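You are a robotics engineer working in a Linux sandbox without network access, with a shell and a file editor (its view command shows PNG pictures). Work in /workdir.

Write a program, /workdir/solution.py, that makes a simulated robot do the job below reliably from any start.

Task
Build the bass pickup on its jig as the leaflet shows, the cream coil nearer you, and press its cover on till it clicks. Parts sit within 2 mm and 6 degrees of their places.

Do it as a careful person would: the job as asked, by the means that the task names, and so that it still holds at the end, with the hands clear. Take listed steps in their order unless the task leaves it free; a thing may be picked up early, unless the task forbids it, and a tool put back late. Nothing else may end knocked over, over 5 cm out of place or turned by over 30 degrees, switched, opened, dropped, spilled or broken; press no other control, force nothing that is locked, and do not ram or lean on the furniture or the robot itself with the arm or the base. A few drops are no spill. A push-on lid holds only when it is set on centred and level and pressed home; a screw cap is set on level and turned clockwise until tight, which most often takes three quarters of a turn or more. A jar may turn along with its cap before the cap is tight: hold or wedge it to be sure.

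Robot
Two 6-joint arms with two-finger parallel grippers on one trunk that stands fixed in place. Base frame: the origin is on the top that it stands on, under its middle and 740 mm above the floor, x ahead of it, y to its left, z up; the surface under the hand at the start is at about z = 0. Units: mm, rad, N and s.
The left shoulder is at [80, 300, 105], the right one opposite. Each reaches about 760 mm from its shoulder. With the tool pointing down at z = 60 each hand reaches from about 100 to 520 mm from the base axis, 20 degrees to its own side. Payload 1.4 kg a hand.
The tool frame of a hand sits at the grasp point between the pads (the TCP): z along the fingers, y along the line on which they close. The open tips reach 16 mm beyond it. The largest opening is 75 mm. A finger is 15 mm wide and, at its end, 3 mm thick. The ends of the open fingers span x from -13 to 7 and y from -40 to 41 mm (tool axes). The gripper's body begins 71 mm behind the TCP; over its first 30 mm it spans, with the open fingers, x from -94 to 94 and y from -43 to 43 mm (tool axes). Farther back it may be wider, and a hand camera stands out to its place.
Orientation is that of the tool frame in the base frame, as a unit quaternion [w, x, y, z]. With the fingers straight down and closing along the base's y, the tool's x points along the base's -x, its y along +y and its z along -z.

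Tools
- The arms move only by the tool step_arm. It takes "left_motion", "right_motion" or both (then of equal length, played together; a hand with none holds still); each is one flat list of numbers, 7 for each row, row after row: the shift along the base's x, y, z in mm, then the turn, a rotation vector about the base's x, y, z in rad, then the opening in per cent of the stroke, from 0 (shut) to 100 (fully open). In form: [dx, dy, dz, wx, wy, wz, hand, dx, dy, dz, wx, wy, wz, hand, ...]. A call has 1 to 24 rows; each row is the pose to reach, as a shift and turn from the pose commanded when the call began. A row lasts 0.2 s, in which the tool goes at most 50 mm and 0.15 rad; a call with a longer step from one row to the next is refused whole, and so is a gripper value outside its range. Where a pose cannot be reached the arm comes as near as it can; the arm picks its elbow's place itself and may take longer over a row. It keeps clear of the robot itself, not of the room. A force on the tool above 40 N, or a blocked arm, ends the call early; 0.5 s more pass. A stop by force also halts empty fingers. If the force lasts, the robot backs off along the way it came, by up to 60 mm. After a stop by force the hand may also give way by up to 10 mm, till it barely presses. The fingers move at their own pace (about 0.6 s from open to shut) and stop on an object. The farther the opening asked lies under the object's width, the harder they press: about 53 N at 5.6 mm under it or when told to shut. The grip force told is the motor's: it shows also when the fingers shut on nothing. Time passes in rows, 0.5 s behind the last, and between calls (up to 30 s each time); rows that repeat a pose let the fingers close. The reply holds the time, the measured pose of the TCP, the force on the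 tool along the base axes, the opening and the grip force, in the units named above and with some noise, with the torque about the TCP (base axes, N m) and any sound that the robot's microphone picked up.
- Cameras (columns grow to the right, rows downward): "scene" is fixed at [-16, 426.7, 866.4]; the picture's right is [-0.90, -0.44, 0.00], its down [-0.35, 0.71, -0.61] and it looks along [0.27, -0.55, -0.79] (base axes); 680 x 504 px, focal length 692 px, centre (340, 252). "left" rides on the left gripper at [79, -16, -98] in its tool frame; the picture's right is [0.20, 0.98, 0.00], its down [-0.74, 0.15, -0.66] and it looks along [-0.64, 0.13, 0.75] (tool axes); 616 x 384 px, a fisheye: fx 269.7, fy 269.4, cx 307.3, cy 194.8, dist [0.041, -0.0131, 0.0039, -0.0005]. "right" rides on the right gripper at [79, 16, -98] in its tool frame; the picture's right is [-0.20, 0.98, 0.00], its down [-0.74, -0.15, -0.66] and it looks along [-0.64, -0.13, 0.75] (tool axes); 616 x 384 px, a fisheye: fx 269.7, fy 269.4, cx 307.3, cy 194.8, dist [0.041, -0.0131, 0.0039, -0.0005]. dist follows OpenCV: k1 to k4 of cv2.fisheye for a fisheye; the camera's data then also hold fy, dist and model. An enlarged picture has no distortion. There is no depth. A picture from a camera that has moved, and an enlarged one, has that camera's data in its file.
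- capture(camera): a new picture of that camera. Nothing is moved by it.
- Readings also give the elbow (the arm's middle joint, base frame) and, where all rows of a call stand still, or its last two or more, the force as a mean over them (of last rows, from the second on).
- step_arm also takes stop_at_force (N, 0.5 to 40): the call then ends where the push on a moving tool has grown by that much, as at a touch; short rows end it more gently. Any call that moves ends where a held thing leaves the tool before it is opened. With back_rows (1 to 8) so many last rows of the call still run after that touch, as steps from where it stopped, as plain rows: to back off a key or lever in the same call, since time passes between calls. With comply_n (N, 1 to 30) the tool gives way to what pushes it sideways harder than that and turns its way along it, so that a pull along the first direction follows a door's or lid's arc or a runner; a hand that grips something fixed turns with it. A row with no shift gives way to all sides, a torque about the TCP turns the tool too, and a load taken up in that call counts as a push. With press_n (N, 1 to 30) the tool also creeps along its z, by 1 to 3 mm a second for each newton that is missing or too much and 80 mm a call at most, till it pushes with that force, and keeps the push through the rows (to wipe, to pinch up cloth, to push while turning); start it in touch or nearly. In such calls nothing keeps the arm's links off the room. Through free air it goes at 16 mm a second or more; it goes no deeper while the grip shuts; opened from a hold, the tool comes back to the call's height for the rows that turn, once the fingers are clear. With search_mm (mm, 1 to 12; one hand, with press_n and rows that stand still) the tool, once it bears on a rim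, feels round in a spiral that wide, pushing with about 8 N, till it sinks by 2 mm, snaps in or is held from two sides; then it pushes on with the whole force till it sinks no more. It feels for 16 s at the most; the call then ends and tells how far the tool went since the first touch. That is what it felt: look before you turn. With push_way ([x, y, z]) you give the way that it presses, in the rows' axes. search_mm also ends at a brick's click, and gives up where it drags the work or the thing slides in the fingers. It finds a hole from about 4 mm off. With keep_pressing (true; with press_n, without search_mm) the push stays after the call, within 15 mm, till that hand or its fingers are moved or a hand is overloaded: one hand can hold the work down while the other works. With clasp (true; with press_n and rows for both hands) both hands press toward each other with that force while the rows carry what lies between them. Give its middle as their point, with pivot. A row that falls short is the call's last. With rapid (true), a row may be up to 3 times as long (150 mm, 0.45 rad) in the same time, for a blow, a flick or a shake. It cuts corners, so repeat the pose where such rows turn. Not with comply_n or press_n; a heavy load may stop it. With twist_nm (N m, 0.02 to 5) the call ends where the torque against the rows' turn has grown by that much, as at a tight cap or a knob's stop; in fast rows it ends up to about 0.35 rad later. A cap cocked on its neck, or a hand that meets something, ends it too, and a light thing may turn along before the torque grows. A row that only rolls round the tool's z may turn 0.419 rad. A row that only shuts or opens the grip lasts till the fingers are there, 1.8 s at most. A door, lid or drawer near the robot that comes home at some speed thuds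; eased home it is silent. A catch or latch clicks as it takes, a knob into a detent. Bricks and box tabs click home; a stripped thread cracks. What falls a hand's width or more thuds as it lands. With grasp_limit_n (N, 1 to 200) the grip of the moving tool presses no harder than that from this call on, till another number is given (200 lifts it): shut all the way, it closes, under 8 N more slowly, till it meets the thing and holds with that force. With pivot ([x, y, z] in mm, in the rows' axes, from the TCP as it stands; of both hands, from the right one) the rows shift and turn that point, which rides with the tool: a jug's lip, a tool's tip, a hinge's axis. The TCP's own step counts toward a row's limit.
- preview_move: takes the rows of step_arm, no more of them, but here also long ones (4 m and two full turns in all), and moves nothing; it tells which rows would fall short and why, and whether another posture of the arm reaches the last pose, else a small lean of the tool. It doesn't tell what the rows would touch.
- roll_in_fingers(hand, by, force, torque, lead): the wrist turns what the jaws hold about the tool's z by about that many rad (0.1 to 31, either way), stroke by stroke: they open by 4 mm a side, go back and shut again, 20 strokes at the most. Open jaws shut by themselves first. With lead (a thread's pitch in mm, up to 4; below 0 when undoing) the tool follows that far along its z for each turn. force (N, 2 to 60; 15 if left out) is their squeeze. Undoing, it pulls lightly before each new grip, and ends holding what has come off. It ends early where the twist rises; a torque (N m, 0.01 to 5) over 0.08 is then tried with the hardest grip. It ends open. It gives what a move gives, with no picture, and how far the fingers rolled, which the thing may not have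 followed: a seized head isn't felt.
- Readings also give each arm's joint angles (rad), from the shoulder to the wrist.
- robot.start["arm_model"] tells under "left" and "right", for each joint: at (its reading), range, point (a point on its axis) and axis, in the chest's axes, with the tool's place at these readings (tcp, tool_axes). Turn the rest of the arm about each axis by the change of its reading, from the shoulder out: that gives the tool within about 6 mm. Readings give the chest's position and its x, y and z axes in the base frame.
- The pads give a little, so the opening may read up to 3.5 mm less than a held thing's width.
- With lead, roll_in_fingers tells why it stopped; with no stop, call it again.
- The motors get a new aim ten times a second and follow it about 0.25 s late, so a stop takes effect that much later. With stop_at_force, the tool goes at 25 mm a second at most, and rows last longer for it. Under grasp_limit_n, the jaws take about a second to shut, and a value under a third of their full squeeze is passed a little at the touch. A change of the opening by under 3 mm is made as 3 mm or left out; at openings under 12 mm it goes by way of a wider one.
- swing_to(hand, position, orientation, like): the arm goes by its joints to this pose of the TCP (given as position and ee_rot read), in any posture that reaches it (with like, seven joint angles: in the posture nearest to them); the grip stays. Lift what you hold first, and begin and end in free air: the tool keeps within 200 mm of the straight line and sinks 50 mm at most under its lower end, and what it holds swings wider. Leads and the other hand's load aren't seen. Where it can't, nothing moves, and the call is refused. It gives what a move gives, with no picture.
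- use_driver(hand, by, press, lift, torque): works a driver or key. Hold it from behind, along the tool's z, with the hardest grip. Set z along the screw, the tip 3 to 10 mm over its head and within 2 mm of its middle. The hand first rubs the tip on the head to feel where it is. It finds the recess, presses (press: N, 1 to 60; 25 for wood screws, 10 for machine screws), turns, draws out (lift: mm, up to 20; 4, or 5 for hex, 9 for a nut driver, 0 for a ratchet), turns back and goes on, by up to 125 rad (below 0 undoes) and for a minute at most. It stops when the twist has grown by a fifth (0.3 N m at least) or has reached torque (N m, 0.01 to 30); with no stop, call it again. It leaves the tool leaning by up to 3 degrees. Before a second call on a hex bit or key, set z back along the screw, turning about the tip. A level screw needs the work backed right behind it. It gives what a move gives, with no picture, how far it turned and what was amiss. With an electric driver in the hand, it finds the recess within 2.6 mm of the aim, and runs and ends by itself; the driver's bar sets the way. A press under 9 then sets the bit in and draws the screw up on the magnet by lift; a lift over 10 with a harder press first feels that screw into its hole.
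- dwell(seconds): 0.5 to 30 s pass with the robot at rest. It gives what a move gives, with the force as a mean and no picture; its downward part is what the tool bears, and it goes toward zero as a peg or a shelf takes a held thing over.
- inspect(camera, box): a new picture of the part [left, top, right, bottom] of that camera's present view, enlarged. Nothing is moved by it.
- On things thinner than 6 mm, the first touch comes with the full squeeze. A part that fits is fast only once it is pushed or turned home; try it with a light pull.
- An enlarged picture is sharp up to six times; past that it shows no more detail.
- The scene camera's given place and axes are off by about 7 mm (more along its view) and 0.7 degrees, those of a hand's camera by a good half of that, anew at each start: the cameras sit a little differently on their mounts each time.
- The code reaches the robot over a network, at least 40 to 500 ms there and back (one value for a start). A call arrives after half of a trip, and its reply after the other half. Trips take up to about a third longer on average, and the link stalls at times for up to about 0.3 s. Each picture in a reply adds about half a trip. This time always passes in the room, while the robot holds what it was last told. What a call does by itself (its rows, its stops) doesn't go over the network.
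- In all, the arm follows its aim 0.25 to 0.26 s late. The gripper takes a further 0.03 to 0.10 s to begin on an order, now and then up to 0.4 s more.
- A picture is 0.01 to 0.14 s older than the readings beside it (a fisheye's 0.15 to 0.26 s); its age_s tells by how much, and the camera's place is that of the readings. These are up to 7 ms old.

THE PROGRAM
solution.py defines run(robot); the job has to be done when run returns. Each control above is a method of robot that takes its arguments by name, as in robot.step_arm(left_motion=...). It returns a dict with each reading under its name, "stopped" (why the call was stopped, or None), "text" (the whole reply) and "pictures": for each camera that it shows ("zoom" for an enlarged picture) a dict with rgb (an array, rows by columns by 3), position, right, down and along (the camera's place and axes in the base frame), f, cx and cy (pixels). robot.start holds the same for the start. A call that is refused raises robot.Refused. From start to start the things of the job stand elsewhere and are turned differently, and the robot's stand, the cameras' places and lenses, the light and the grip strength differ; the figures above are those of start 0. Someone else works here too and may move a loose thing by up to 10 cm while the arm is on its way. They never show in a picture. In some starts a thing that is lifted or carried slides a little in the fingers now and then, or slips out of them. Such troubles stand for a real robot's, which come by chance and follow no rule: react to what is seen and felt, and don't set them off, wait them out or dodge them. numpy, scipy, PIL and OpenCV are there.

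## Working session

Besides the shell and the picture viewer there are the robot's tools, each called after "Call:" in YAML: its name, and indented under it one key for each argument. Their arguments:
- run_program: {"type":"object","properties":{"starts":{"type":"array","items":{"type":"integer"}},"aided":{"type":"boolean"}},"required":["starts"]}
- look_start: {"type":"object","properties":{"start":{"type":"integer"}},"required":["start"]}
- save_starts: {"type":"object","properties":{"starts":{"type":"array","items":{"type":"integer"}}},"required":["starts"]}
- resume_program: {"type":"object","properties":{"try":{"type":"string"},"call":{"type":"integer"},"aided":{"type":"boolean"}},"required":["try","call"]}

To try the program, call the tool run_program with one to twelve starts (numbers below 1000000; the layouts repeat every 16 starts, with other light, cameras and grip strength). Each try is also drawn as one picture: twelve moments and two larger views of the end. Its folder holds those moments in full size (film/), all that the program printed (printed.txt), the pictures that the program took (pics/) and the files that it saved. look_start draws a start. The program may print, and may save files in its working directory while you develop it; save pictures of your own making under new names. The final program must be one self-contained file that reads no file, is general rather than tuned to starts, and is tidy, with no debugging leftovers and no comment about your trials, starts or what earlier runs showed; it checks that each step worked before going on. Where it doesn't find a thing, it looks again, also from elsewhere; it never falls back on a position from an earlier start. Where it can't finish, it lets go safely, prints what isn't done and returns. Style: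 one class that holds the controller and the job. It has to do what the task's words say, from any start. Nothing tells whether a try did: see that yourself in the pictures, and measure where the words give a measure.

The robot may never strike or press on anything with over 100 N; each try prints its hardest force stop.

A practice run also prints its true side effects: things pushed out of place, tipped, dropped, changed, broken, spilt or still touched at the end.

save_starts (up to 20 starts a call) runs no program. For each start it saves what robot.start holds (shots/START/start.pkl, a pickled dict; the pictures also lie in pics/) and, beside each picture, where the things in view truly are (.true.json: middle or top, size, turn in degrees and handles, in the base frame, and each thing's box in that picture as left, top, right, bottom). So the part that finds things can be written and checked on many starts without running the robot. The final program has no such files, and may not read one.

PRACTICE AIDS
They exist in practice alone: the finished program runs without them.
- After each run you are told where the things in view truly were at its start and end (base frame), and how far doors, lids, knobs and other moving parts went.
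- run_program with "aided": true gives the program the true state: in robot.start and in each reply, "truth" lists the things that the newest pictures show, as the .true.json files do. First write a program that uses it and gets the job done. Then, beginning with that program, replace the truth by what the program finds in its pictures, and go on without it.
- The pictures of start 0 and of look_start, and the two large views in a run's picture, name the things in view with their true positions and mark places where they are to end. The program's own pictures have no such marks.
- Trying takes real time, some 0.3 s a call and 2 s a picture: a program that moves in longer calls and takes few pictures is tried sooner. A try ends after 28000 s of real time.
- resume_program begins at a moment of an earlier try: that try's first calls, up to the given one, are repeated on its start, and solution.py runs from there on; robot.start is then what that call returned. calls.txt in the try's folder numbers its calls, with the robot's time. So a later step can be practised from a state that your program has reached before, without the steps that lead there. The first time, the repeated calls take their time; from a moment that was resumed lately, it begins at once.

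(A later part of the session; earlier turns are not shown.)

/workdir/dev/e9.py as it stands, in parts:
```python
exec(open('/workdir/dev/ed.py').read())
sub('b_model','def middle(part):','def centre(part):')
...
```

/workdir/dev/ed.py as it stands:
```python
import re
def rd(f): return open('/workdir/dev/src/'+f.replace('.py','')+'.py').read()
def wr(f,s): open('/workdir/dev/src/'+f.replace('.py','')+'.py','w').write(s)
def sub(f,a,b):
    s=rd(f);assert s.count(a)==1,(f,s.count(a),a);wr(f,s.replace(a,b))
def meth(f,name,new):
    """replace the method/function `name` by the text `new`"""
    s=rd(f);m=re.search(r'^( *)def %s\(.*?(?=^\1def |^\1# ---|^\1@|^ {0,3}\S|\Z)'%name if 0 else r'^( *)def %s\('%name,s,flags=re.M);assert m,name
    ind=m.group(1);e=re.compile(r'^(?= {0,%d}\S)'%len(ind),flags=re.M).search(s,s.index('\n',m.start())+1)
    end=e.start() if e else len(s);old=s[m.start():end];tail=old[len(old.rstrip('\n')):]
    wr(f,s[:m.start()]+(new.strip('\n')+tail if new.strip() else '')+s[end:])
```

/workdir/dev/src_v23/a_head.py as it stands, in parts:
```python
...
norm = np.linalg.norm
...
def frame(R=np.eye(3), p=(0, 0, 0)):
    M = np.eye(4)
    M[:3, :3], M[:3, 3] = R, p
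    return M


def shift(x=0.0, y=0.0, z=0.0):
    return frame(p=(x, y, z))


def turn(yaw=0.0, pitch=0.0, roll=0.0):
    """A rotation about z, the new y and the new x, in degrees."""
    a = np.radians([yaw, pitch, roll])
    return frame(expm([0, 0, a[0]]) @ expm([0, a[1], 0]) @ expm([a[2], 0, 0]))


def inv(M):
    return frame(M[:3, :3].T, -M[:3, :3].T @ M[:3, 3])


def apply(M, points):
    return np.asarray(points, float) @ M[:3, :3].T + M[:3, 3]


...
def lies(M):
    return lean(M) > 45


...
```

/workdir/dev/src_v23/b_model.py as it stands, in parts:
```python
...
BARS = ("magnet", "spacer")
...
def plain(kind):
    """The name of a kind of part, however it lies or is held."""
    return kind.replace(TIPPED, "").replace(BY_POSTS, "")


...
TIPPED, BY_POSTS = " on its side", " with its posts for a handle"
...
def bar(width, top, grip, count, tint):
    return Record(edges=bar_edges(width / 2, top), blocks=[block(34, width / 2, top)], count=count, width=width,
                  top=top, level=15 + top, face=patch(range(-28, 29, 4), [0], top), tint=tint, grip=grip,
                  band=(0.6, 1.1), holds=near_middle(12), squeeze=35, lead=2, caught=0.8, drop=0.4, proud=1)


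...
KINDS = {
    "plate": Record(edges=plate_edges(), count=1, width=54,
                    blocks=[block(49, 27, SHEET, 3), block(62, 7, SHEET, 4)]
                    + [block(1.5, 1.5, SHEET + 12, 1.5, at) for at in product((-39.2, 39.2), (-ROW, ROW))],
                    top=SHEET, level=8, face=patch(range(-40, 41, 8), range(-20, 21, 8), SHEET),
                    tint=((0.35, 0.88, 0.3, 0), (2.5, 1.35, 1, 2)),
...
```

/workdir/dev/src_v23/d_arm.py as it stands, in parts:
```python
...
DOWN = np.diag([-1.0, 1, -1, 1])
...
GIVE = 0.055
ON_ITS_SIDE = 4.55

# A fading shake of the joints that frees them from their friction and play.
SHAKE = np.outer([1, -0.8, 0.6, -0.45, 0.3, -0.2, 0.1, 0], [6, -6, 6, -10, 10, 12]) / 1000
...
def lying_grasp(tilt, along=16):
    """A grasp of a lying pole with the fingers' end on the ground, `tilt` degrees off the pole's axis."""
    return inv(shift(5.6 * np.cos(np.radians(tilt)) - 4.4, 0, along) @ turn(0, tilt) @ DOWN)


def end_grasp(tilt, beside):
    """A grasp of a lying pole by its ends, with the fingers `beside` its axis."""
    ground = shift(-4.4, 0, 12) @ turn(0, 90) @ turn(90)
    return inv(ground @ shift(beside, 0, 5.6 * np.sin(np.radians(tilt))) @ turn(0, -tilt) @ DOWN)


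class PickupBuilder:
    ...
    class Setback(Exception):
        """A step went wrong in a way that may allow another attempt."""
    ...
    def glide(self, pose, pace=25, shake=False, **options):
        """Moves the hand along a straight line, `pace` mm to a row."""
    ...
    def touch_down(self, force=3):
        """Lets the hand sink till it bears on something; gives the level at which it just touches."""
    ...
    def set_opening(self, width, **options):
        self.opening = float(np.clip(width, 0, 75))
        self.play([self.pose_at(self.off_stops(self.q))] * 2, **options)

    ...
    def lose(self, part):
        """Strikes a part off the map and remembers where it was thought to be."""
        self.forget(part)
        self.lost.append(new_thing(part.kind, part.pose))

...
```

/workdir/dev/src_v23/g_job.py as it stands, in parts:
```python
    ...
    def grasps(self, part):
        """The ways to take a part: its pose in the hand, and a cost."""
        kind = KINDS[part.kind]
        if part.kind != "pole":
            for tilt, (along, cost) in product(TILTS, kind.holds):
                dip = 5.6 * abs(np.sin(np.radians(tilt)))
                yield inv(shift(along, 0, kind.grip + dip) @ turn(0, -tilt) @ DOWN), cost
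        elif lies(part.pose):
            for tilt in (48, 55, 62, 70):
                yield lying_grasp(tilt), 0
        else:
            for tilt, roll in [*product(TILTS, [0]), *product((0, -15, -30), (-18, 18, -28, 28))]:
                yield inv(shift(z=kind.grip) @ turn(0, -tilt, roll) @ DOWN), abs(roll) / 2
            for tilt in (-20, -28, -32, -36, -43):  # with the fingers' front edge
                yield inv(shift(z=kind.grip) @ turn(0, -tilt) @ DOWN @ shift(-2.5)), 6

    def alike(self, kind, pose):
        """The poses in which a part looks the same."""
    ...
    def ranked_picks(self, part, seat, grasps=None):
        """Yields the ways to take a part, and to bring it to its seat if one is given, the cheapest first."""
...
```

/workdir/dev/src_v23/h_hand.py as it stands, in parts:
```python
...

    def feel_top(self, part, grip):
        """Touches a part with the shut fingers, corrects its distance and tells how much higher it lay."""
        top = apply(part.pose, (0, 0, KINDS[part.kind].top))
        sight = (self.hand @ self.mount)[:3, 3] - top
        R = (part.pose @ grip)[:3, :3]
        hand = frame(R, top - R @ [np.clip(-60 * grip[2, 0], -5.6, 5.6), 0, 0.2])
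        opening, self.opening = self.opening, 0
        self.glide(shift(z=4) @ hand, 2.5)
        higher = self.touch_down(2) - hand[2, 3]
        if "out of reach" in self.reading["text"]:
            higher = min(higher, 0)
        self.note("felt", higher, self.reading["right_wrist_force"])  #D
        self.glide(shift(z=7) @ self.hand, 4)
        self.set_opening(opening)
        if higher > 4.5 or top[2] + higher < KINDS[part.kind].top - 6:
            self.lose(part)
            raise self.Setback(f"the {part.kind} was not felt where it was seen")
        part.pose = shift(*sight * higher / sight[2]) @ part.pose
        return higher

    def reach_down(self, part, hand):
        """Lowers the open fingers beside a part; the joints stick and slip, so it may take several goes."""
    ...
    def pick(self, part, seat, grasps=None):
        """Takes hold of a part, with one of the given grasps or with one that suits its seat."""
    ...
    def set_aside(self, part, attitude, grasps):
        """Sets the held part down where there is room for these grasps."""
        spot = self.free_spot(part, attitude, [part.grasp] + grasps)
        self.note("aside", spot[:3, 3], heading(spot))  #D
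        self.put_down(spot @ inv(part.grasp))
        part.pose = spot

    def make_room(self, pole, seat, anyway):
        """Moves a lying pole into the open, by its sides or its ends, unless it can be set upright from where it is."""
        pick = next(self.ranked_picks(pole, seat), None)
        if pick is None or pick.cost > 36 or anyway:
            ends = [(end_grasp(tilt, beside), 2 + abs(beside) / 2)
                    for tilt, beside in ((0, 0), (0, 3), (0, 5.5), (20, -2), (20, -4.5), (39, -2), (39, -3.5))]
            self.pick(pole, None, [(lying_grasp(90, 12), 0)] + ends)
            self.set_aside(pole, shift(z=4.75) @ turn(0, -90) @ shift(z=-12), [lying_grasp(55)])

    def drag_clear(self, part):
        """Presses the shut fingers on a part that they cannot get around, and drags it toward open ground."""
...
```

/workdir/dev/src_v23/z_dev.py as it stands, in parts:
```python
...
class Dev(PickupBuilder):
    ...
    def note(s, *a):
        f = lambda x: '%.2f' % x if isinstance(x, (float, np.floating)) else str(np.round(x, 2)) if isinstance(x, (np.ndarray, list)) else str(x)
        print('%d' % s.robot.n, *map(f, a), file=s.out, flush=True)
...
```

Call:
run_program:
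  starts: [35,40,46,38]
  aided: true

```text
start 35: the program ran to its end; ended at 2030 s after 934 calls; force stops 0; side effects: none; picture: runs/043_start35/film.png
truly, at the start (base frame, mm): base plate middle [201.0, 64.0, 7.0], turned 77.0 degrees; bar magnet middle [417.0, 2.0, 18.0], turned -89.0 degrees; maple spacer middle [509.0, -114.0, 18.0], turned -89.0 degrees; maple spacer middle [475.0, -115.0, 18.0], turned -89.0 degrees; cream coil middle [144.0, -149.0, 7.0], turned -144.0 degrees; black coil middle [319.0, 81.0, 7.0], turned -89.0 degrees; pole piece middle [294.0, -183.0, 5.0], turned -14.0 degrees; pole piece middle [426.0, -354.0, 12.0], turned -73.0 degrees; pole piece middle [421.0, -250.0, 20.0], turned 29.0 degrees; pole piece middle [215.0, -23.0, 12.0], turned -59.0 degrees; pole piece middle [412.0, -143.0, 20.0], turned 87.0 degrees; pole piece middle [224.0, -181.0, 12.0], turned 118.0 degrees; pole piece middle [338.0, -313.0, 12.0], turned 0.0 degrees; pole piece middle [181.0, -320.0, 12.0], turned 113.0 degrees; pickup cover middle [323.0, -239.0, 11.0], turned 75.0 degrees; guitar polish bottle middle [399.0, -418.0, 45.0], turned -90.0 degrees
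truly, at the end (base frame, mm): base plate middle [267.0, -82.0, 25.0], turned 90.0 degrees; bar magnet middle [268.0, -83.0, 23.0], turned -90.0 degrees; maple spacer middle [287.0, -82.0, 23.0], turned 90.0 degrees; maple spacer middle [248.0, -83.0, 23.0], turned 90.0 degrees; cream coil middle [256.0, -82.0, 32.0], turned -90.0 degrees; black coil middle [279.0, -82.0, 32.0], turned -90.0 degrees; pole piece middle [294.0, -183.0, 5.0], turned -14.0 degrees; pole piece middle [426.0, -354.0, 12.0], turned -73.0 degrees; pole piece middle [421.0, -250.0, 20.0], turned 29.0 degrees; pole piece middle [243.0, -17.0, 23.0], turned -47.0 degrees; pole piece middle [412.0, -143.0, 20.0], turned 87.0 degrees; pole piece middle [279.0, -72.0, 32.0], turned -169.0 degrees; pole piece middle [279.0, -54.0, 32.0], turned -101.0 degrees; pickup cover middle [323.0, -239.0, 11.0], turned 75.0 degrees; pickup parts board middle [463.0, -115.0, 8.0], turned -89.0 degrees; short tone bar middle [279.0, 643.0, 7.0], turned 0.0 degrees
Trying again: the plate slipped out of the fingers.
Trying again: the magnet slipped out of the fingers.
Trying again: the spacer slipped out of the fingers.
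Trying again: the spacer on its side is not where it was seen.
Trying again: the fingers did not close on the spacer on its side.
Trying again: the spacer slipped out of the fingers.
Trying again: the black coil slipped out of the fingers.
Trying again: the cream coil slipped out of the fingers.
Trying again: the pole slipped out of the fingers.
The pickup is built and its cover has clicked home.

start 40: the program ran to its end; ended at 2067 s after 1034 calls; force stops 0; side effects: none; picture: runs/043_start40/film.png
truly, at the start (base frame, mm): base plate middle [150.0, 15.0, 7.0], turned -56.0 degrees; bar magnet middle [374.0, -14.0, 18.0], turned -90.0 degrees; maple spacer middle [463.0, -132.0, 18.0], turned -90.0 degrees; maple spacer middle [429.0, -132.0, 18.0], turned -90.0 degrees; cream coil middle [241.0, 28.0, 7.0], turned -33.0 degrees; black coil middle [175.0, -79.0, 7.0], turned 29.0 degrees; pole piece middle [175.0, -140.0, 12.0], turned -127.0 degrees; pole piece middle [502.0, -302.0, 12.0], turned 126.0 degrees; pole piece middle [246.0, -267.0, 12.0], turned -49.0 degrees; pole piece middle [495.0, -80.0, 12.0], turned 32.0 degrees; pole piece middle [325.0, -245.0, 12.0], turned 10.0 degrees; pole piece middle [482.0, 73.0, 12.0], turned 46.0 degrees; pole piece middle [489.0, -21.0, 12.0], turned 100.0 degrees; pole piece middle [134.0, -207.0, 12.0], turned 131.0 degrees; pickup cover middle [187.0, -340.0, 11.0], turned 174.0 degrees; guitar polish bottle middle [399.0, -468.0, 45.0], turned -90.0 degrees
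truly, at the end (base frame, mm): base plate middle [267.0, -132.0, 25.0], turned -90.0 degrees; bar magnet middle [267.0, -132.0, 23.0], turned -90.0 degrees; maple spacer middle [287.0, -132.0, 23.0], turned -90.0 degrees; maple spacer middle [248.0, -132.0, 23.0], turned -90.0 degrees; cream coil middle [255.0, -132.0, 32.0], turned 90.0 degrees; black coil middle [279.0, -132.0, 32.0], turned 90.0 degrees; pole piece middle [279.0, -122.0, 32.0], turned 67.0 degrees; pole piece middle [279.0, -103.0, 32.0], turned -51.0 degrees; pole piece middle [495.0, -80.0, 12.0], turned 32.0 degrees; pole piece middle [325.0, -245.0, 12.0], turned 10.0 degrees; pole piece middle [482.0, 73.0, 12.0], turned 46.0 degrees; pole piece middle [489.0, -21.0, 12.0], turned 100.0 degrees; pole piece middle [228.0, -127.0, 23.0], turned 77.0 degrees; pickup cover middle [187.0, -340.0, 11.0], turned 174.0 degrees; pickup parts board middle [417.0, -132.0, 8.0], turned -90.0 degrees; short tone bar middle [279.0, 593.0, 7.0], turned 0.0 degrees
Trying again: the magnet slipped out of the fingers.
Trying again: the spacer slipped out of the fingers.
Trying again: the spacer slipped out of the fingers.
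Trying again: the fingers did not get down beside the spacer on its side.
Trying again: the fingers did not get down beside the spacer on its side.
Trying again: the fingers did not get down beside the spacer on its side.
Trying again: the fingers did not get down beside the spacer on its side.
Trying again: the fingers did not get down beside the spacer on its side.
Trying again: the spacer on its side slipped out of the fingers.
Trying again: the spacer is not home.
Trying again: the black coil slipped out of the fingers.
Trying again: the cream coil slipped out of the fingers.
Trying again: the pole slipped out of the fingers.
The pickup is built and its cover has clicked home.

start 46: the program ran to its end; ended at 949 s after 450 calls; force stops 0; side effects: none; picture: runs/043_start46/film.png
truly, at the start (base frame, mm): base plate middle [180.0, 73.0, 14.0], turned 179.0 degrees; bar magnet middle [297.0, 18.0, 18.0], turned -90.0 degrees; maple spacer middle [387.0, -100.0, 18.0], turned -90.0 degrees; maple spacer middle [353.0, -100.0, 18.0], turned -90.0 degrees; cream coil middle [239.0, 21.0, 7.0], turned -87.0 degrees; black coil middle [86.0, -60.0, 7.0], turned -170.0 degrees; pole piece middle [161.0, -11.0, 12.0], turned 26.0 degrees; pole piece middle [226.0, -244.0, 12.0], turned -139.0 degrees; pole piece middle [301.0, -103.0, 20.0], turned 98.0 degrees; pole piece middle [127.0, -113.0, 12.0], turned 118.0 degrees; pole piece middle [402.0, -278.0, 20.0], turned -32.0 degrees; pole piece middle [157.0, -269.0, 12.0], turned -34.0 degrees; pole piece middle [376.0, 25.0, 20.0], turned 112.0 degrees; pole piece middle [467.0, -139.0, 12.0], turned 53.0 degrees; pickup cover middle [223.0, -325.0, 11.0], turned -99.0 degrees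; soundhole humidifier middle [408.0, -468.0, 37.0], turned -90.0 degrees
truly, at the end (base frame, mm): base plate middle [217.0, -132.0, 25.0], turned -90.0 degrees; bar magnet middle [268.0, -123.0, 3.0], turned -91.0 degrees; maple spacer middle [387.0, -100.0, 18.0], turned -90.0 degrees; maple spacer middle [353.0, -100.0, 18.0], turned -90.0 degrees; cream coil middle [239.0, 21.0, 7.0], turned -87.0 degrees; black coil middle [86.0, -60.0, 7.0], turned -170.0 degrees; pole piece middle [161.0, -11.0, 12.0], turned 26.0 degrees; pole piece middle [226.0, -244.0, 12.0], turned -139.0 degrees; pole piece middle [301.0, -103.0, 20.0], turned 98.0 degrees; pole piece middle [127.0, -113.0, 12.0], turned 118.0 degrees; pole piece middle [402.0, -278.0, 20.0], turned -32.0 degrees; pole piece middle [157.0, -269.0, 12.0], turned -34.0 degrees; pole piece middle [376.0, 25.0, 20.0], turned 112.0 degrees; pole piece middle [467.0, -139.0, 12.0], turned 53.0 degrees; pickup cover middle [223.0, -325.0, 11.0], turned -99.0 degrees; pickup parts board middle [341.0, -100.0, 8.0], turned -90.0 degrees
Trying again: the magnet slipped out of the fingers.
Trying again: the fingers did not get down beside the magnet.
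Trying again: the fingers did not get down beside the magnet.
Trying again: the fingers did not get down beside the magnet.
Trying again: the magnet was not felt where it was seen.
Trying again: the magnet on its side is not where it was seen.
Stopped: harness: too many surveys. Not fitted: magnet, spacer, spacer, black coil, cream coil, pole, pole, pole, pole, pole, pole, pole, pole, cover.

start 38: the program ran to its end; ended at 1879 s after 826 calls; force stops 0; side effects: none; picture: runs/043_start38/film.png
truly, at the start (base frame, mm): base plate middle [439.0, -14.0, 22.0], turned -90.0 degrees; bar magnet middle [374.0, -14.0, 18.0], turned -90.0 degrees; maple spacer middle [463.0, -132.0, 18.0], turned -90.0 degrees; maple spacer middle [429.0, -132.0, 18.0], turned -90.0 degrees; cream coil middle [190.0, -182.0, 7.0], turned 120.0 degrees; black coil middle [311.0, 37.0, 7.0], turned -91.0 degrees; pole piece middle [274.0, -281.0, 12.0], turned -57.0 degrees; pole piece middle [445.0, -384.0, 12.0], turned -14.0 degrees; pole piece middle [407.0, -371.0, 12.0], turned -140.0 degrees; pole piece middle [326.0, -232.0, 12.0], turned -171.0 degrees; pole piece middle [254.0, 47.0, 12.0], turned -49.0 degrees; pole piece middle [209.0, -92.0, 12.0], turned -104.0 degrees; pole piece middle [517.0, -159.0, 12.0], turned 36.0 degrees; pole piece middle [175.0, -311.0, 12.0], turned 119.0 degrees; pickup cover middle [67.0, -108.0, 11.0], turned -36.0 degrees; guitar polish bottle middle [399.0, -468.0, 45.0], turned -90.0 degrees
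truly, at the end (base frame, mm): base plate middle [267.0, -132.0, 25.0], turned -90.0 degrees; bar magnet middle [267.0, -133.0, 23.0], turned -90.0 degrees; maple spacer middle [247.0, -133.0, 23.0], turned 91.0 degrees; maple spacer middle [286.0, -133.0, 23.0], turned 90.0 degrees; cream coil middle [255.0, -132.0, 32.0], turned 90.0 degrees; black coil middle [278.0, -132.0, 32.0], turned -90.0 degrees; pole piece middle [278.0, -104.0, 32.0], turned 61.0 degrees; pole piece middle [445.0, -384.0, 12.0], turned -14.0 degrees; pole piece middle [278.0, -123.0, 32.0], turned 145.0 degrees; pole piece middle [326.0, -232.0, 12.0], turned -171.0 degrees; pole piece middle [254.0, 47.0, 12.0], turned -49.0 degrees; pole piece middle [205.0, -76.0, 5.0], turned -166.0 degrees; pole piece middle [517.0, -159.0, 12.0], turned 36.0 degrees; pole piece middle [266.0, -130.0, 51.0], turned 172.0 degrees; pickup cover middle [67.0, -108.0, 11.0], turned -36.0 degrees; pickup parts board middle [417.0, -132.0, 8.0], turned -90.0 degrees
Trying again: the fingers did not close on the plate.
Trying again: the magnet slipped out of the fingers.
Trying again: the spacer slipped out of the fingers.
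Trying again: the spacer slipped out of the fingers.
Trying again: the black coil slipped out of the fingers.
Trying again: the cream coil slipped out of the fingers.
Trying again: the cream coil was not felt where it was seen.
Trying again: the pole slipped out of the fingers.
The pickup is built and its cover has clicked home.
```

```bash
cd /workdir; for r in 043_start46 043_start40; do echo $r; grep -v "None stops so far" runs/$r/notes.txt | grep -E "==|SETBACK|study|TRUE|DROP|found (magnet|spacer)|drag|plan|down|felt|track|aside" | cut -c1-190 | sed -E 's/ +/ /g' | awk '$1>100' | head -110; done
```

```text
043_start46
113 == magnet [296.62 18.13 14.39] 0.08 210.20
113 plan 0.27 0.08 90.14 28 0.00 0 0.00
115 track 0.89 0.01 16.42
117 track 0.97 0.06 17.40
121 felt -1.82 [0.8 1.5 3.3]
125 down [-0.68 -0.7 0.83] [0.6 0.3 0.6]
131 DROP magnet [ 229.17 -104.39 58.46]
131 SETBACK the magnet slipped out of the fingers ~^^^^^^^^^^^^^^^^^^^
171 found magnet 267,-118,3:0.50 T256,-111,23:0.16 530,-416,4:0.16
171 found spacer 351,-100,18:0.76 385,-100,17:0.70
171 TRUE magnet [ 269. -118. 3.] [0. 6.] -91.00
171 == magnet [ 267.97 -118.01 0.95] 0.25 292.10
184 study 6 267,-117,3/1:0.91 266,-117,3/3:0.90 267,-116,3/2:0.88
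184 plan 100.50 1.89 89.22 17 0.00 0 0.00
186 track 1.00 0.00 0.18
188 track 1.00 0.01 -0.94
193 felt 0.49 [ 0.2 -0.1 2.5]
197 down [6.03 1.44 6.02] [1.3 1.8 2.4]
197 SETBACK the fingers did not get down beside the magnet 
197 == magnet [ 266.84 -117.78 -0.45] 0.01 385.50
211 study 6 267,-117,3/3:0.89 267,-117,3/0:0.89 266,-117,4/17:0.89
211 plan 96.41 3.64 89.18 17 0.00 0 0.00
213 track 1.00 0.00 1.71
215 track 0.93 0.01 2.59
221 felt -3.20 [0.6 0.6 3. ]
225 down [ 5.5 -7.85 7.1 ] [-0.4 -1.1 0.1]
225 SETBACK the fingers did not get down beside the magnet 
225 == magnet [ 266.33 -116.71 -0.6 ] 0.86 454.20
239 study 6 267,-117,2/6:0.90 266,-117,3/14:0.89 267,-117,2/1:0.86
239 plan 1.66 6.10 -1.15 75 0 0 0.00
241 track 1.00 5.97 -1.39
241 drag [ -0. -15. 0.] 38.12 38.01
248 plan 103.64 5.97 89.11 17 0.00 0 0.00
250 track 1.00 6.49 0.78
252 track 0.92 6.41 0.49
258 felt -1.11 [-0.2 -0.3 2.6]
262 down [ 5.87 -7.02 6.72] [1.2 1.1 0.3]
262 SETBACK the fingers did not get down beside the magnet 
303 found magnet 266,-123,3:0.46 521,-100,4:0.15 269,-108,6:0.14
303 found spacer 351,-100,18:0.76 385,-100,18:0.74
303 TRUE magnet [ 268. -123. 3.] [0. 6.] -91.00
303 == magnet [ 266.64 -123.09 0.47] 0.51 597.70
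316 study 6 265,-122,3/4:0.92 266,-122,2/9:0.90 266,-122,2/8:0.90
316 plan 94.17 4.95 89.48 17 0.00 0 0.00
318 track 1.00 4.20 -0.18
320 track 1.00 3.64 -0.85
323 felt 12.48 [-1.4 -2.8 4.6]
325 SETBACK the magnet was not felt where it was seen 
366 found magnet T257,-106,23:0.22 265,-122,6:0.20 268,-109,8:0.17
366 found spacer 351,-100,18:0.76 385,-100,17:0.72
366 TRUE magnet [ 268. -123. 3.] [0. 6.] -91.00
405 found magnet T349,193,7:0.37 350,265,2:0.18 T534,-418,5:0.18
405 found spacer 385,-100,17:0.73 354,-100,13:0.59 343,-108,28:0.57 375,-108,27:0.57
405 TRUE magnet [ 268. -123. 3.] [0. 6.] -91.00
405 == magnet on its side [349.21 194.02 1.16] 1.96 820.70
406 study 0 349,193,7/0:0.50 349,193,7/25:0.50 349,193,7/25:0.50
406 plan 3.25 26.20 -178.64 22 0 0 0.00
408 track 0.68 0.00 -0.74
408 SETBACK the magnet on its side is not where it was seen 
449 found magnet 269,-123,3:0.24 269,-108,7:0.17 529,-417,1:0.12
449 found spacer 351,-100,18:0.77 385,-100,17:0.71
449 TRUE magnet [ 268. -123. 3.] [0. 6.] -91.00
043_start40
133 found magnet 346,-130,4:0.78 345,-143,7:0.16 T383,115,11:0.15
133 found spacer 443,-140,18:0.71 477,-140,18:0.66 375,110,18:0.44
133 TRUE magnet [ 332. -122. 3.] [0. 6.] -90.00
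133 == magnet [ 346.78 -129.98 1.04] 0.68 229.10
133 plan 1.67 0.68 89.97 20 0.00 0 0.00
135 track 1.00 0.07 0.28
137 track 0.98 0.05 0.16
140 felt -0.81 [0.8 0.9 3.6]
144 down [-0.26 -0.16 -0.11] [0.9 1.1 0.3]
225 == spacer [ 443.81 -140.44 15.64] 1.11 454.10
226 plan 0.54 1.11 -90.44 21 0.00 0 0.00
229 track 1.00 0.13 15.99
231 track 1.00 0.11 15.45
234 felt -1.17 [ 0.2 -0.1 4.1]
238 down [ 0.73 -0.13 2.3 ] [-0.6 0.7 0.6]
239 down [ 0.1 -0.12 -0.44] [0.6 0.5 0.7]
246 DROP spacer [ 325.75 -137.56 58.03]
246 SETBACK the spacer slipped out of the fingers ~^^^^^^^^^^^^^^^^^^^
283 found spacer T351,-160,2:0.80 476,-140,22:0.61 483,-137,11:0.55 T378,113,9:0.21
283 TRUE spacer [ 463. -132. 18.] [15. 21.] -90.00
283 TRUE spacer [ 337. -153. 3.] [0. 5.] 98.00
283 == spacer on its side [ 351.2 -160.55 0.29] 0.33 548.80
283 plan 1.14 0.33 97.31 22 0 0 0.00
285 track 0.98 0.05 0.30
287 track 0.98 0.08 0.20
290 felt -0.93 [-0.5 0. 3.7]
294 down [-1.37 -0.52 0.69] [-1.3 -1.7 -0.3]
295 aside [ 310. -315. 0.] -120.00
304 plan 2.56 24.00 -30.00 75 0 0 0.00
306 track 1.00 0.02 1.68
308 track 1.00 0.02 1.52
311 felt -0.31 [-2.2 0.2 1.9]
315 down [-0.47 0.47 0.48] [-0.2 0. -0.1]
325 plan 0.63 0.02 60.10 21 0.00 0 0.00
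327 track 1.00 0.07 0.56
329 track 1.00 0.10 0.22
332 felt -0.71 [ 0.7 -0.5 3.3]
336 down [-1.2 0.19 -1.31] [1.4 0.8 0.2]
337 down [-0.17 -0.22 0.34] [ 1.7 -0.2 0. ]
343 DROP spacer [ 304.29 -181.9 57.02]
343 SETBACK the spacer slipped out of the fingers ~^^^^^^^^^^^^^^^^^^^
381 found spacer T331,-219,2:0.76 477,-140,20:0.61 384,118,4:0.27 T363,127,3:0.22
381 TRUE spacer [ 463. -132. 18.] [15. 21.] -90.00
381 TRUE spacer [ 318. -212. 3.] [0. 5.] -163.00
381 == spacer on its side [ 331.73 -219.98 0.15] 0.17 744.00
381 plan 1.15 0.17 16.29 22 0 0 0.00
383 track 0.98 0.06 0.39
385 track 1.00 0.07 0.37
388 felt -1.20 [0.2 0.1 3.6]
392 down [-5.12 -7.88 6.51] [ 0.9 1. -1.4]
392 SETBACK the fingers did not get down beside the spacer on its side 
392 == spacer [ 477.66 -140.13 17.51] 1.46 789.60
393 plan 0.54 1.46 90.01 21 0.00 0 0.00
395 track 1.00 0.03 16.10
397 track 1.00 0.03 16.06
400 felt -0.98 [1.5 0.5 3.3]
404 down [-0.22 -0.08 0.89] [ 0.5 -0.2 0.6]
434 == spacer on its side [ 332.74 -218.88 -0.82] 0.07 870.40
434 plan 1.24 0.07 16.44 22 0 0 0.00
436 track 0.98 0.05 0.66
438 track 1.00 0.08 0.51
441 felt -1.26 [-0.5 -1. 2.1]
445 down [ -8.66 -12.06 9.12] [-2.4 -1.4 -0.7]
445 SETBACK the fingers did not get down beside the spacer on its side 
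445 == spacer on its side [ 332.49 -218.83 -0.75] 0.08 887.80
446 plan 1.56 9.92 16.55 22 0 0 0.00
448 track 1.00 0.05 0.85
450 track 0.98 0.03 0.64
453 felt -0.77 [0.4 0.2 2.7]
457 down [-11.69 -11.05 10.94] [-0.5 0.1 0.4]
457 SETBACK the fingers did not get down beside the spacer on its side 
495 found spacer T331,-220,2:0.77 368,117,4:0.32 376,121,4:0.19
495 TRUE spacer [ 286. -133. 23.] [20. 26.] -90.00
495 TRUE spacer [ 318. -212. 3.] [0. 5.] -163.00
495 == spacer on its side [ 331.56 -220.1 0.33] 0.10 964.70
495 plan 1.09 0.10 -73.73 75 0 0 0.00
497 track 0.97 0.02 0.47
497 drag [-12.99 -7.5 0. ] 1.00 3.00
504 plan 2.55 20.02 16.05 22 0 0 0.00
506 track 1.00 0.00 -0.34
508 track 0.98 0.02 1.21
511 felt -0.27 [ 2. -0.2 3.8]
515 down [-6.86 -9.01 6.85] [ 1.3 -1.9 4.4]
515 SETBACK the fingers did not get down beside the spacer on its side 
515 == spacer on its side [ 329.64 -219.49 0.94] 0.02 1036.00
517 plan 2.51 0.02 16.06 22 0 0 0.00
520 track 1.00 0.06 0.89
522 track 1.00 0.07 0.12
525 felt -0.61 [ 0.9 -0.9 2.8]
529 down [-14.87 -11.94 8.95] [-1. -1.1 0.1]
529 SETBACK the fingers did not get down beside the spacer on its side 
529 == spacer on its side [ 331.18 -220.54 -0.49] 0.07 1056.30
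530 plan 2.81 0.07 106.07 75 0 0 0.00
532 track 1.00 0.06 0.51
532 drag [ -0. -15. 0.] 1.00 4.00
539 plan 1.69 0.06 16.13 14 0 0 0.00
541 track 0.98 0.05 0.62
541 plan 2.29 10.05 15.80 22 0 0 0.00
543 track 0.98 0.09 0.56
545 track 1.00 1.40 -1.23
548 felt 0.69 [1.5 1.1 4.3]
552 down [0.64 0.03 0.55] [0.7 0. 1.6]
553 aside [ 310. -340. 0.] -60.00
562 plan 2.70 24.00 30.00 75 0 0 0.00
564 track 1.00 0.01 1.77
566 track 1.00 0.02 1.59
569 felt -1.35 [1.3 0.9 3.6]
573 down [-0.05 -0.12 2.13] [-0.1 -0.5 0.6]
574 down [-0.61 0.45 -0.15] [-0.8 -0.5 1.8]
576 SETBACK the spacer on its side slipped out of the fingers 
```

```bash
cd /workdir; awk '$1>=381 && $1<=393 || $1>=441 && $1<=457' runs/043_start40/notes.txt | cut -c1-420; sed -n '386,394p' runs/043_start40/calls.txt | cut -c1-400; echo; awk '$1>=186 && $1<=197 || $1>=318 && $1<=325' runs/043_start46/notes.txt | cut -c1-420
```

```text
381 mat 7829.94 268 [ 430. -140.]
381 border [ 1.   -0.02  0.  ] 551.02 265.82
381 border [-0.02 -1.    0.  ] 415.01 372.31
381 found cover 199,-347,11:0.65 180,-346,10:0.34 218,-350,10:0.18
381 found black coil 189,-84,7:0.72 206,-75,7:0.25 173,-93,7:0.19
381 found cream coil 256,21,8:0.74 272,10,8:0.22 288,0,7:0.11
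381   doubts spacer [ 477.66 -140.13   17.51] 0.61 0.20 0.00
381   doubts spacer [ 484.6 -137.7    8.7] 0.51 0.03 0.00
381   doubts spacer [ 464.38 -139.57   21.84] 0.49 0.27 2.57
381   doubts spacer [ 331.58 -220.07   -0.41] 0.48 1.05 0.00
381   doubts spacer [ 325.17 -219.59   13.25] 0.41 0.02 2.74
381   doubts spacer [ 330.93 -211.41   10.73] 0.40 0.21 1.96
381   doubts spacer [ 478.67 -235.64    3.63] 0.38 0.03 2.00
381   doubts spacer [384.92 118.17   1.43] 0.31 0.34 0.29
381   doubts spacer [ 478.16 -158.79    6.48] 0.31 0.23 1.85
381   doubts spacer [349.43  89.23  25.09] 0.30 0.42 3.00
381   doubts spacer on its side [ 331.73 -219.98    0.15] 0.76 1.04 0.00
381   doubts spacer on its side [ 481.91 -141.     10.83] 0.61 0.03 0.00
381   doubts spacer on its side [ 464.57 -139.57   22.58] 0.54 0.27 2.74
381   doubts spacer on its side [ 322.54 -221.07   11.  ] 0.40 0.05 2.95
381   doubts spacer on its side [ 476.15 -242.85    3.34] 0.35 0.06 2.14
381   doubts spacer on its side [ 489.52 -137.1     6.56] 0.35 0.29 0.56
381   doubts spacer on its side [ 330.21 -211.01   12.01] 0.35 0.24 1.80
381   doubts spacer on its side [376.53 125.45   2.62] 0.34 0.35 1.25
381   doubts spacer on its side [349.09  88.76  23.63] 0.33 0.54 2.00
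381   doubts spacer on its side [357.03 179.2    7.84] 0.32 0.25 2.93
381   doubts spacer on its side [363.18 127.03   0.67] 0.30 0.28 0.60
381 found spacer T331,-219,2:0.76 477,-140,20:0.61 384,118,4:0.27 T363,127,3:0.22
381 found pole 147,-213,12:0.64 260,-274,12:0.62 189,-146,12:0.61 338,-253,12:0.56 506,-30,12:0.50 511,-89,12:0.48 499,63,12:0.47 516,-313,12:0.42 107,-404,4:0.25 244,112,12:0.19
381 TRUE spacer [ 463. -132.   18.] [15. 21.] -90.00
381 TRUE spacer [ 318. -212.    3.] [0. 5.] -163.00
381 == spacer on its side [ 331.73 -219.98    0.15] 0.17 744.00
381 plan 1.15 0.17 16.29 22 0 0 0.00
383 track 0.98 0.06 0.39
385 track 1.00 0.07 0.37
388   touch 1 4.18 [0.2 0.1 3.6]
388 felt -1.20 [0.2 0.1 3.6]
392 !! stopped in row 3 (right hand): the force on the tool changed by as much as was asked; the commanded pose now lies on the row's line, as far along as the tool got stopped in row 3 (right hand): the force on the tool changed by as much as was asked; the commanded pose now lies on the row's line, as far along as the tool got
392 down [-5.12 -7.88  6.51] [ 0.9  1.  -1.4]
392 SETBACK the fingers did not get down beside the spacer on its side 
392 == spacer [ 477.66 -140.13   17.51] 1.46 789.60
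393 plan 0.54 1.46 90.01 21 0.00 0 0.00
441   touch 1 4.33 [-0.5 -1.   2.1]
441 felt -1.26 [-0.5 -1.   2.1]
445 !! stopped in row 3 (right hand): the force on the tool changed by as much as was asked; the commanded pose now lies on the row's line, as far along as the tool got stopped in row 3 (right hand): the force on the tool changed by as much as was asked; the commanded pose now lies on the row's line, as far along as the tool got
445 down [ -8.66 -12.06   9.12] [-2.4 -1.4 -0.7]
445 SETBACK the fingers did not get down beside the spacer on its side 
445 == spacer on its side [ 332.49 -218.83   -0.75] 0.08 887.80
446 plan 1.56 9.92 16.55 22 0 0 0.00
448 track 1.00 0.05 0.85
450 track 0.98 0.03 0.64
453   touch 1 5.89 [0.4 0.2 2.7]
453 felt -0.77 [0.4 0.2 2.7]
457 !! stopped in row 4 (right hand): the force on the tool changed by as much as was asked; the commanded pose now lies on the row's line, as far along as the tool got stopped in row 4 (right hand): the force on the tool changed by as much as was asked; the commanded pose now lies on the row's line, as far along as the tool got
457 down [-11.69 -11.05  10.94] [-0.5  0.1  0.4]
457 SETBACK the fingers did not get down beside the spacer on its side 
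386 779.7 s step_arm
387 782.0 s step_arm
388 784.3 s step_arm
389 785.6 s step_arm
390 786.8 s step_arm
391 788.3 s step_arm
392 789.6 s step_arm
393 791.3 s step_arm
394 794.5 s step_arm

186 track 1.00 0.00 0.18
188 track 1.00 0.01 -0.94
193   touch 3 5.61 [ 0.2 -0.1  2.5]
193 felt 0.49 [ 0.2 -0.1  2.5]
197 !! stopped in row 3 (right hand): the force on the tool changed by as much as was asked; the commanded pose now lies on the row's line, as far along as the tool got stopped in row 3 (right hand): the force on the tool changed by as much as was asked; the commanded pose now lies on the row's line, as far along as the tool got
197 down [6.03 1.44 6.02] [1.3 1.8 2.4]
197 SETBACK the fingers did not get down beside the magnet 
197 == magnet [ 266.84 -117.78   -0.45] 0.01 385.50
318 track 1.00 4.20 -0.18
320 track 1.00 3.64 -0.85
323   touch 1 17.57 [-1.4 -2.8  4.6]
323 felt 12.48 [-1.4 -2.8  4.6]
325 SETBACK the magnet was not felt where it was seen 
```

```bash
cd /workdir; python3 dev/show.py -s520 043_40 383 385 438 450 522 545 >/dev/null; ls runs/043_start40
```

```text
calls.txt
film
film.png
log.pkl
notes.txt
pics
printed.txt
solution.py
```

View /workdir/v/s.png

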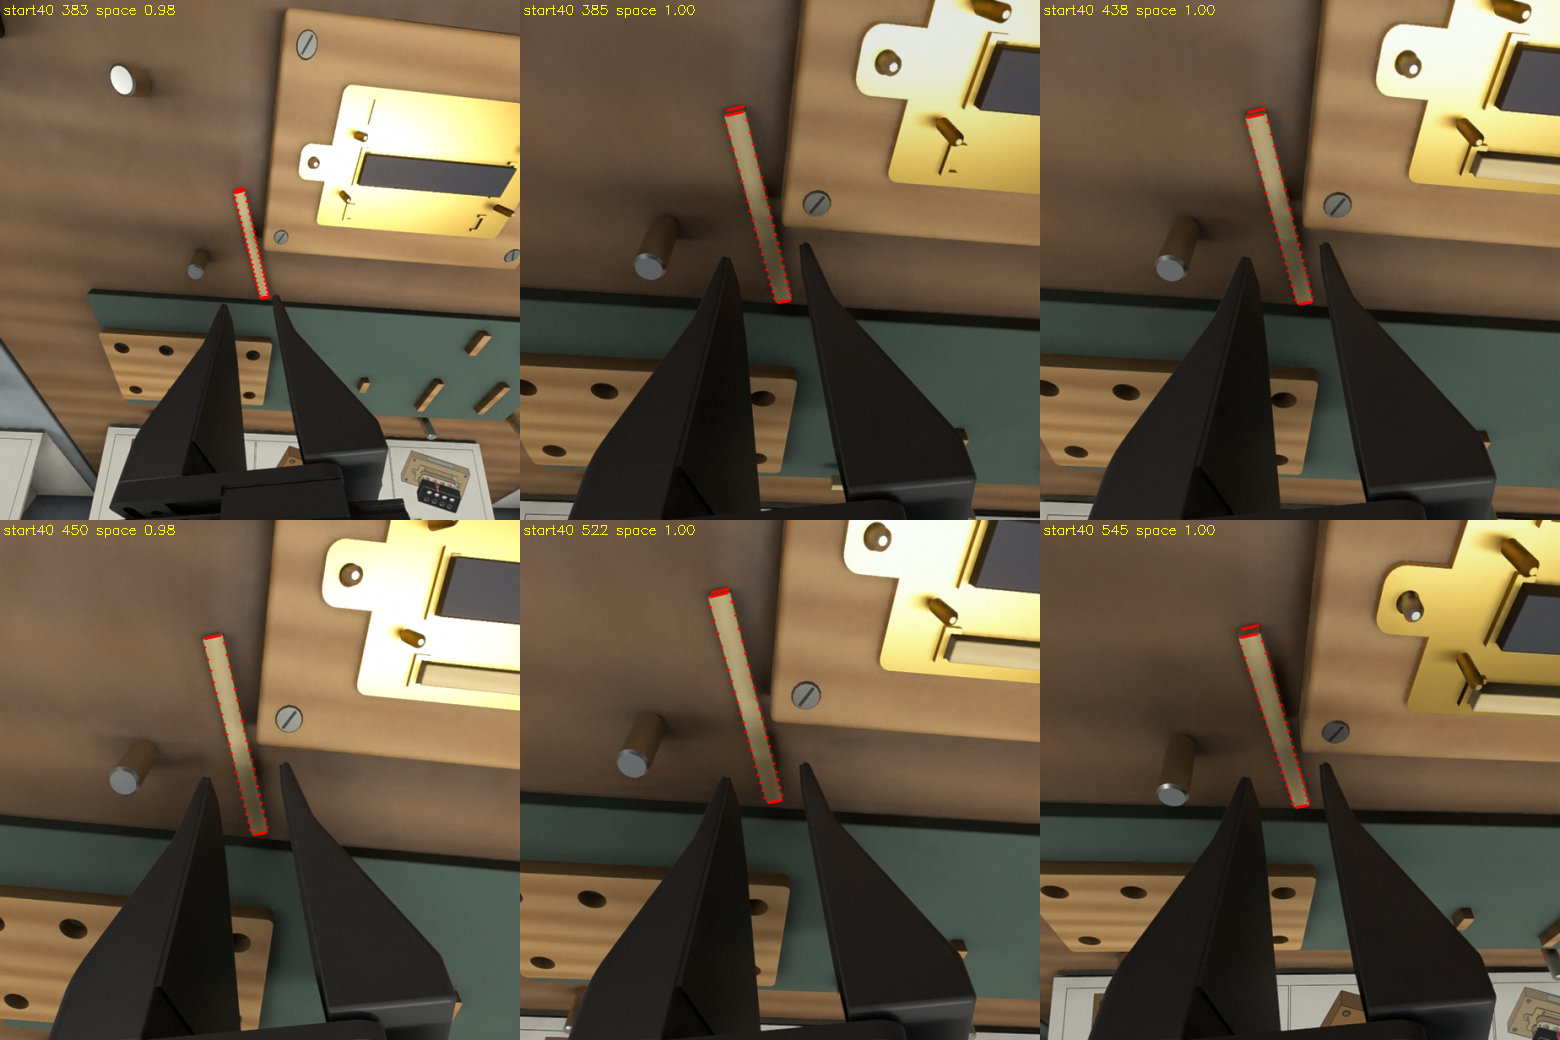

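```bash
cd /workdir; f(){ grep -v "None stops so far" runs/$1/notes.txt | grep -vE "doubts|border|found (cover|black|cream|pole)| touch " | awk -v a=$2 -v b=$3 '$1>=a && $1<=b' | cut -c1-200 | sed -E 's/ +/ /g'; }; f 043_start40 569 720; echo; grep -n SETBACK runs/043_start35/notes.txt | cut -c1-100; grep -E "study" runs/043_start3[58]/notes.txt runs/043_start40/notes.txt | cut -c1-200
```

```text
569 felt -1.35 [1.3 0.9 3.6]
573 down [-0.05 -0.12 2.13] [-0.1 -0.5 0.6]
574 down [-0.61 0.45 -0.15] [-0.8 -0.5 1.8]
575 grip 66.90 35.60
575 grasp [0. 0. 0. 0. 0. 0.]
576 !! stopped in row 3 (right hand): the held thing left the tool; the commanded pose is now the measured one stopped in row 3 (right hand): the held thing left the tool; the commanded pose is now th
576 SETBACK the spacer on its side slipped out of the fingers 
614 mat 7979.75 268 [ 430. -140.]
614 found spacer T301,-344,2:0.76 299,-130,25:0.34 299,-148,28:0.31
614 TRUE spacer [ 286. -133. 23.] [20. 26.] -90.00
614 TRUE spacer [ 288. -336. 3.] [0. 5.] 120.00
614 == spacer on its side [ 301.19 -344.53 0.07] 0.20 1203.60
614 plan 0.66 10.20 119.10 22 0 0 0.00
616 track 1.00 0.03 1.33
618 track 0.98 0.04 0.89
622 felt -0.48 [-1.2 0.2 2.7]
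626 down [0.01 1.01 0.19] [-0.8 -0.7 -1.6]
627 grip 5.00 36.90
627 grasp [ 0. 0.23 0. -0.02 0. 0.03]
627 spot 2.04
627 aside [ 310. -315. 0.] -120.00
629 preview every row is in reach
637 plan 2.56 24.00 -30.00 75 0 0 0.00
639 track 1.00 0.03 1.85
641 track 1.00 0.02 1.54
644 felt -0.24 [ 0.8 -0.6 3.1]
648 down [-0.73 -0.62 2.01] [0.2 0.8 0.7]
649 down [-1. -0.24 0.11] [-0.2 0.4 0.9]
650 grip 66.90 35.60
650 grasp [0. 0. 0. 0. 0. 0.]
658 plan 0.62 0.02 60.18 21 0.00 0 0.00
660 track 1.00 0.06 0.69
662 track 1.00 0.10 0.28
665 felt -0.78 [0.3 0.2 3.9]
669 down [0.77 0.28 0.63] [ 0.5 -0.5 1.2]
670 grip 3.80 36.50
670 grasp [ 0. -0.14 0. -0.01 -0. -0.11]
672 held 1.00 [-0.13 0.02 3.48 -0.03 -1.53 0. ] [0.51 0.58 1. ]
677 jig 3.52
680 held 1.00 [-0.07 0.06 -0.03 -0.1 -0.07 -0.05] [1. 0. 0.]
680 aim [-0.22 1.09 36.3 -0.47 3.02 -0.13] 2.50
682 held 0.96 [ 0. 0.03 -0.02 -0.05 -0.04 -0.02] [0.96 0. 0. ]
682 aim [ 0. 1.1 6.31 0.61 -0.2 0.35] 1.29
684 held 0.92 [ 0.02 0.03 -0.02 -0.05 -0.04 -0.05] [0.92 0. 0. ]
684 aim [ 0.53 1.21 6.03 0.04 -0.24 -0.04] 1.21
690 HEIGHT 1.05 0.80 [ 0.2 -0.5 4.6]
695 jig 4.56
698 held 0.96 [ 0.36 -0.05 0.04 0.1 0.12 0.09] [0.96 0. 0. ]
698 aim [ 0.23 1.44 18.61 -0.39 3.12 -0.16] 1.88
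700 held 0.96 [ 0.06 0. 0. 0.02 0.09 -0. ] [0.96 0. 0. ]
700 aim [-0.81 -0.98 7.52 0.11 0.43 0.02] 1.29
702 held 0.96 [-0.01 0.01 -0. 0.01 0.07 -0. ] [0.96 0. 0. ]
702 aim [-0.79 -0.58 6.47 0.32 0.16 -0. ] 1.20
708 HEIGHT -0.23 0.80 [-0.9 -0.2 6.4]
714 SEAT [ 2.05 0.39 1.54 0.21 -0.88 0.71] 2.09 2.07 [0.8 0.78 0.79 0.79 0.78 0.74 0.75 0.74 0.99 0.97 0.96 0.97]

29:60 SETBACK the plate slipped out of the fingers 
79:154 SETBACK the magnet slipped out of the fingers ~^^^^^^^^^^^^^^^^^^^
159:301 SETBACK the spacer slipped out of the fingers ~^^^^^^^^^^^^^^^^^^^
197:342 SETBACK the spacer on its side is not where it was seen 
210:374 SETBACK the fingers did not close on the spacer on its side 
243:430 SETBACK the spacer slipped out of the fingers ~^^^^^^^^^^^^^^^^^^^
370:648 SETBACK the black coil slipped out of the fingers ^^^^^^^^^^^^^^^^
420:726 SETBACK the cream coil slipped out of the fingers ^^^^^^^^^^^^^^^^
477:823 SETBACK the pole slipped out of the fingers ~~~^^^^^^^^^^^^^^^^^^^
runs/043_start35/notes.txt:356 study 6 T306,-93,3/5:0.90 T306,-93,3/8:0.89 T306,-92,3/4:0.81
runs/043_start35/notes.txt:594 study 4 464,-114,17/2:0.89 464,-114,17/2:0.89 464,-114,17/2:0.89
runs/043_start38/notes.txt:101 study 2 435,-10,18/0:0.81 435,-10,18/0:0.81 435,-10,18/0:0.81
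runs/043_start38/notes.txt:703 study 4 134,-177,8/1:0.90 134,-177,8/1:0.90 134,-177,8/1:0.90
```

```bash
cd /workdir; python3 - <<'E'
exec(open('/workdir/dev/ed.py').read())
meth('h_hand','feel_top','''    def feel_top(self, part, grip):
        """Touches a part with the shut fingers, corrects its distance and tells how much higher it lay."""
        top, goal = apply(part.pose, (0, grip[1, 3], KINDS[part.kind].top)), part.pose @ grip
        sight = (self.hand @ self.mount)[:3, 3] - top
        hand = frame(goal[:3, :3], top - goal[:3, :3] @ [np.clip(-60 * grip[2, 0], -5.6, 5.6), 0, 0.2])
        opening, self.opening = self.opening, 0
        self.glide(shift(z=4) @ hand, 2.5)
        higher = self.touch_down(2) - hand[2, 3]
        if "out of reach" in self.reading["text"]:
            higher = min(higher, 0)
        self.note("felt", higher, self.reading["right_wrist_force"])  #D
        self.glide(shift(z=7) @ self.hand, 4)
        if norm((goal - hand)[:2, 3]) > 7:
            self.glide(shift(*(goal - hand)[:2, 3]) @ self.hand, 10)
        self.set_opening(opening)
        if higher > 4.5 or top[2] + higher < KINDS[part.kind].top - 6:
            self.lose(part)
            raise self.Setback(f"the {part.kind} was not felt where it was seen")
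        part.pose = shift(*sight * higher / sight[2]) @ part.pose
        return higher
''')
meth('h_hand','make_room','''    def cheapest(self, part, seat, grasps=None):
        return next((pick.cost for pick in self.ranked_picks(part, seat, grasps)), np.inf)

    def free_pole(self, pole):
        """Moves a lying pole into the open, by its sides or its ends, where it can be set upright."""
        ends = [(end_grasp(tilt, beside), 2 + abs(beside) / 2)
                for tilt, beside in ((0, 0), (0, 3), (0, 5.5), (20, -2), (20, -4.5), (39, -2), (39, -3.5))]
        self.pick(pole, None, [(lying_grasp(90, 12), 0)] + ends)
        self.set_aside(pole, shift(z=4.75) @ turn(0, -90) @ shift(z=-12), [lying_grasp(55)])

    def free_bar(self, bar):
        """Moves a bar that lies against something into the open, by its ends if they are free."""
        level = KINDS[bar.kind].grip
        ends = [(inv(shift(0, beside, level + tilt / 10) @ turn(90, -tilt) @ DOWN), abs(beside))
                for tilt, beside in product((0, 10, 20), (0, -2.5, 2.5, -4.5, 4.5))]
        if self.cheapest(bar, None, ends) > HEMMED_IN:
            return self.drag_clear(bar)
        self.pick(bar, None, ends)
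        self.set_aside(bar, np.eye(4), [inv(shift(z=level) @ DOWN)])
''')
sub('h_hand','''        if lies(part.pose):
            self.make_room(part, seat, stuck)
        elif stuck and part.kind == "plate":
            part.kind += BY_POSTS
        elif stuck and part.kind != "pole":
            self.drag_clear(part)
''','''        if lies(part.pose):
            if stuck or self.cheapest(part, seat) > HEMMED_IN:
                self.free_pole(part)
        elif stuck and part.kind == "plate":
            part.kind += BY_POSTS
        elif stuck and part.kind != "pole":
            self.drag_clear(part)
        elif plain(part.kind) in BARS and self.cheapest(part, None) > HEMMED_IN:
            self.free_bar(part)
''')
sub('d_arm','ON_ITS_SIDE = 4.55\n','ON_ITS_SIDE = 4.55\nHEMMED_IN = 36\n')
E
grep -hE "== |plan " runs/03[56]_*/notes.txt runs/04[13]_*/notes.txt | awk '$2=="=="{k=$3} $2=="plan"{print k,$3}' | sort -k1,1 -k2,2nr | awk '{n[$1]++; if(n[$1]<=14) s[$1]=s[$1]" "$2} END{for(k in s) print k,n[k],s[k]}'
```

```text
spacer 103  59.44 55.44 55.40 51.44 42.38 38.47 38.23 38.12 20.04 11.44 3.96 3.92 2.81 2.70
pole 149  26.50 23.80 23.57 23.36 19.84 19.84 10.86 7.68 7.48 5.48 3.54 3.35 3.06 3.06
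plate 37  34.59 23.75 22.19 20.26 15.59 11.82 10.22 8.54 5.13 4.03 3.73 3.04 3.04 2.92
cream 38  5.80 4.74 4.20 3.30 2.67 1.76 1.73 1.73 1.73 1.71 1.71 1.71 1.70 1.70
magnet 49  103.64 100.50 96.41 94.17 21.60 5.77 3.25 1.67 1.66 1.33 0.85 0.83 0.82 0.48
cover 18  127.92 1.62 1.51 1.43 0.22 0.16 0.16 0.16 0.14 0.14 0.14 0.14 0.14 0.14
black 36  3.87 1.82 1.77 1.65 1.52 1.45 1.07 0.98 0.89 0.88 0.88 0.88 0.63 0.51
```

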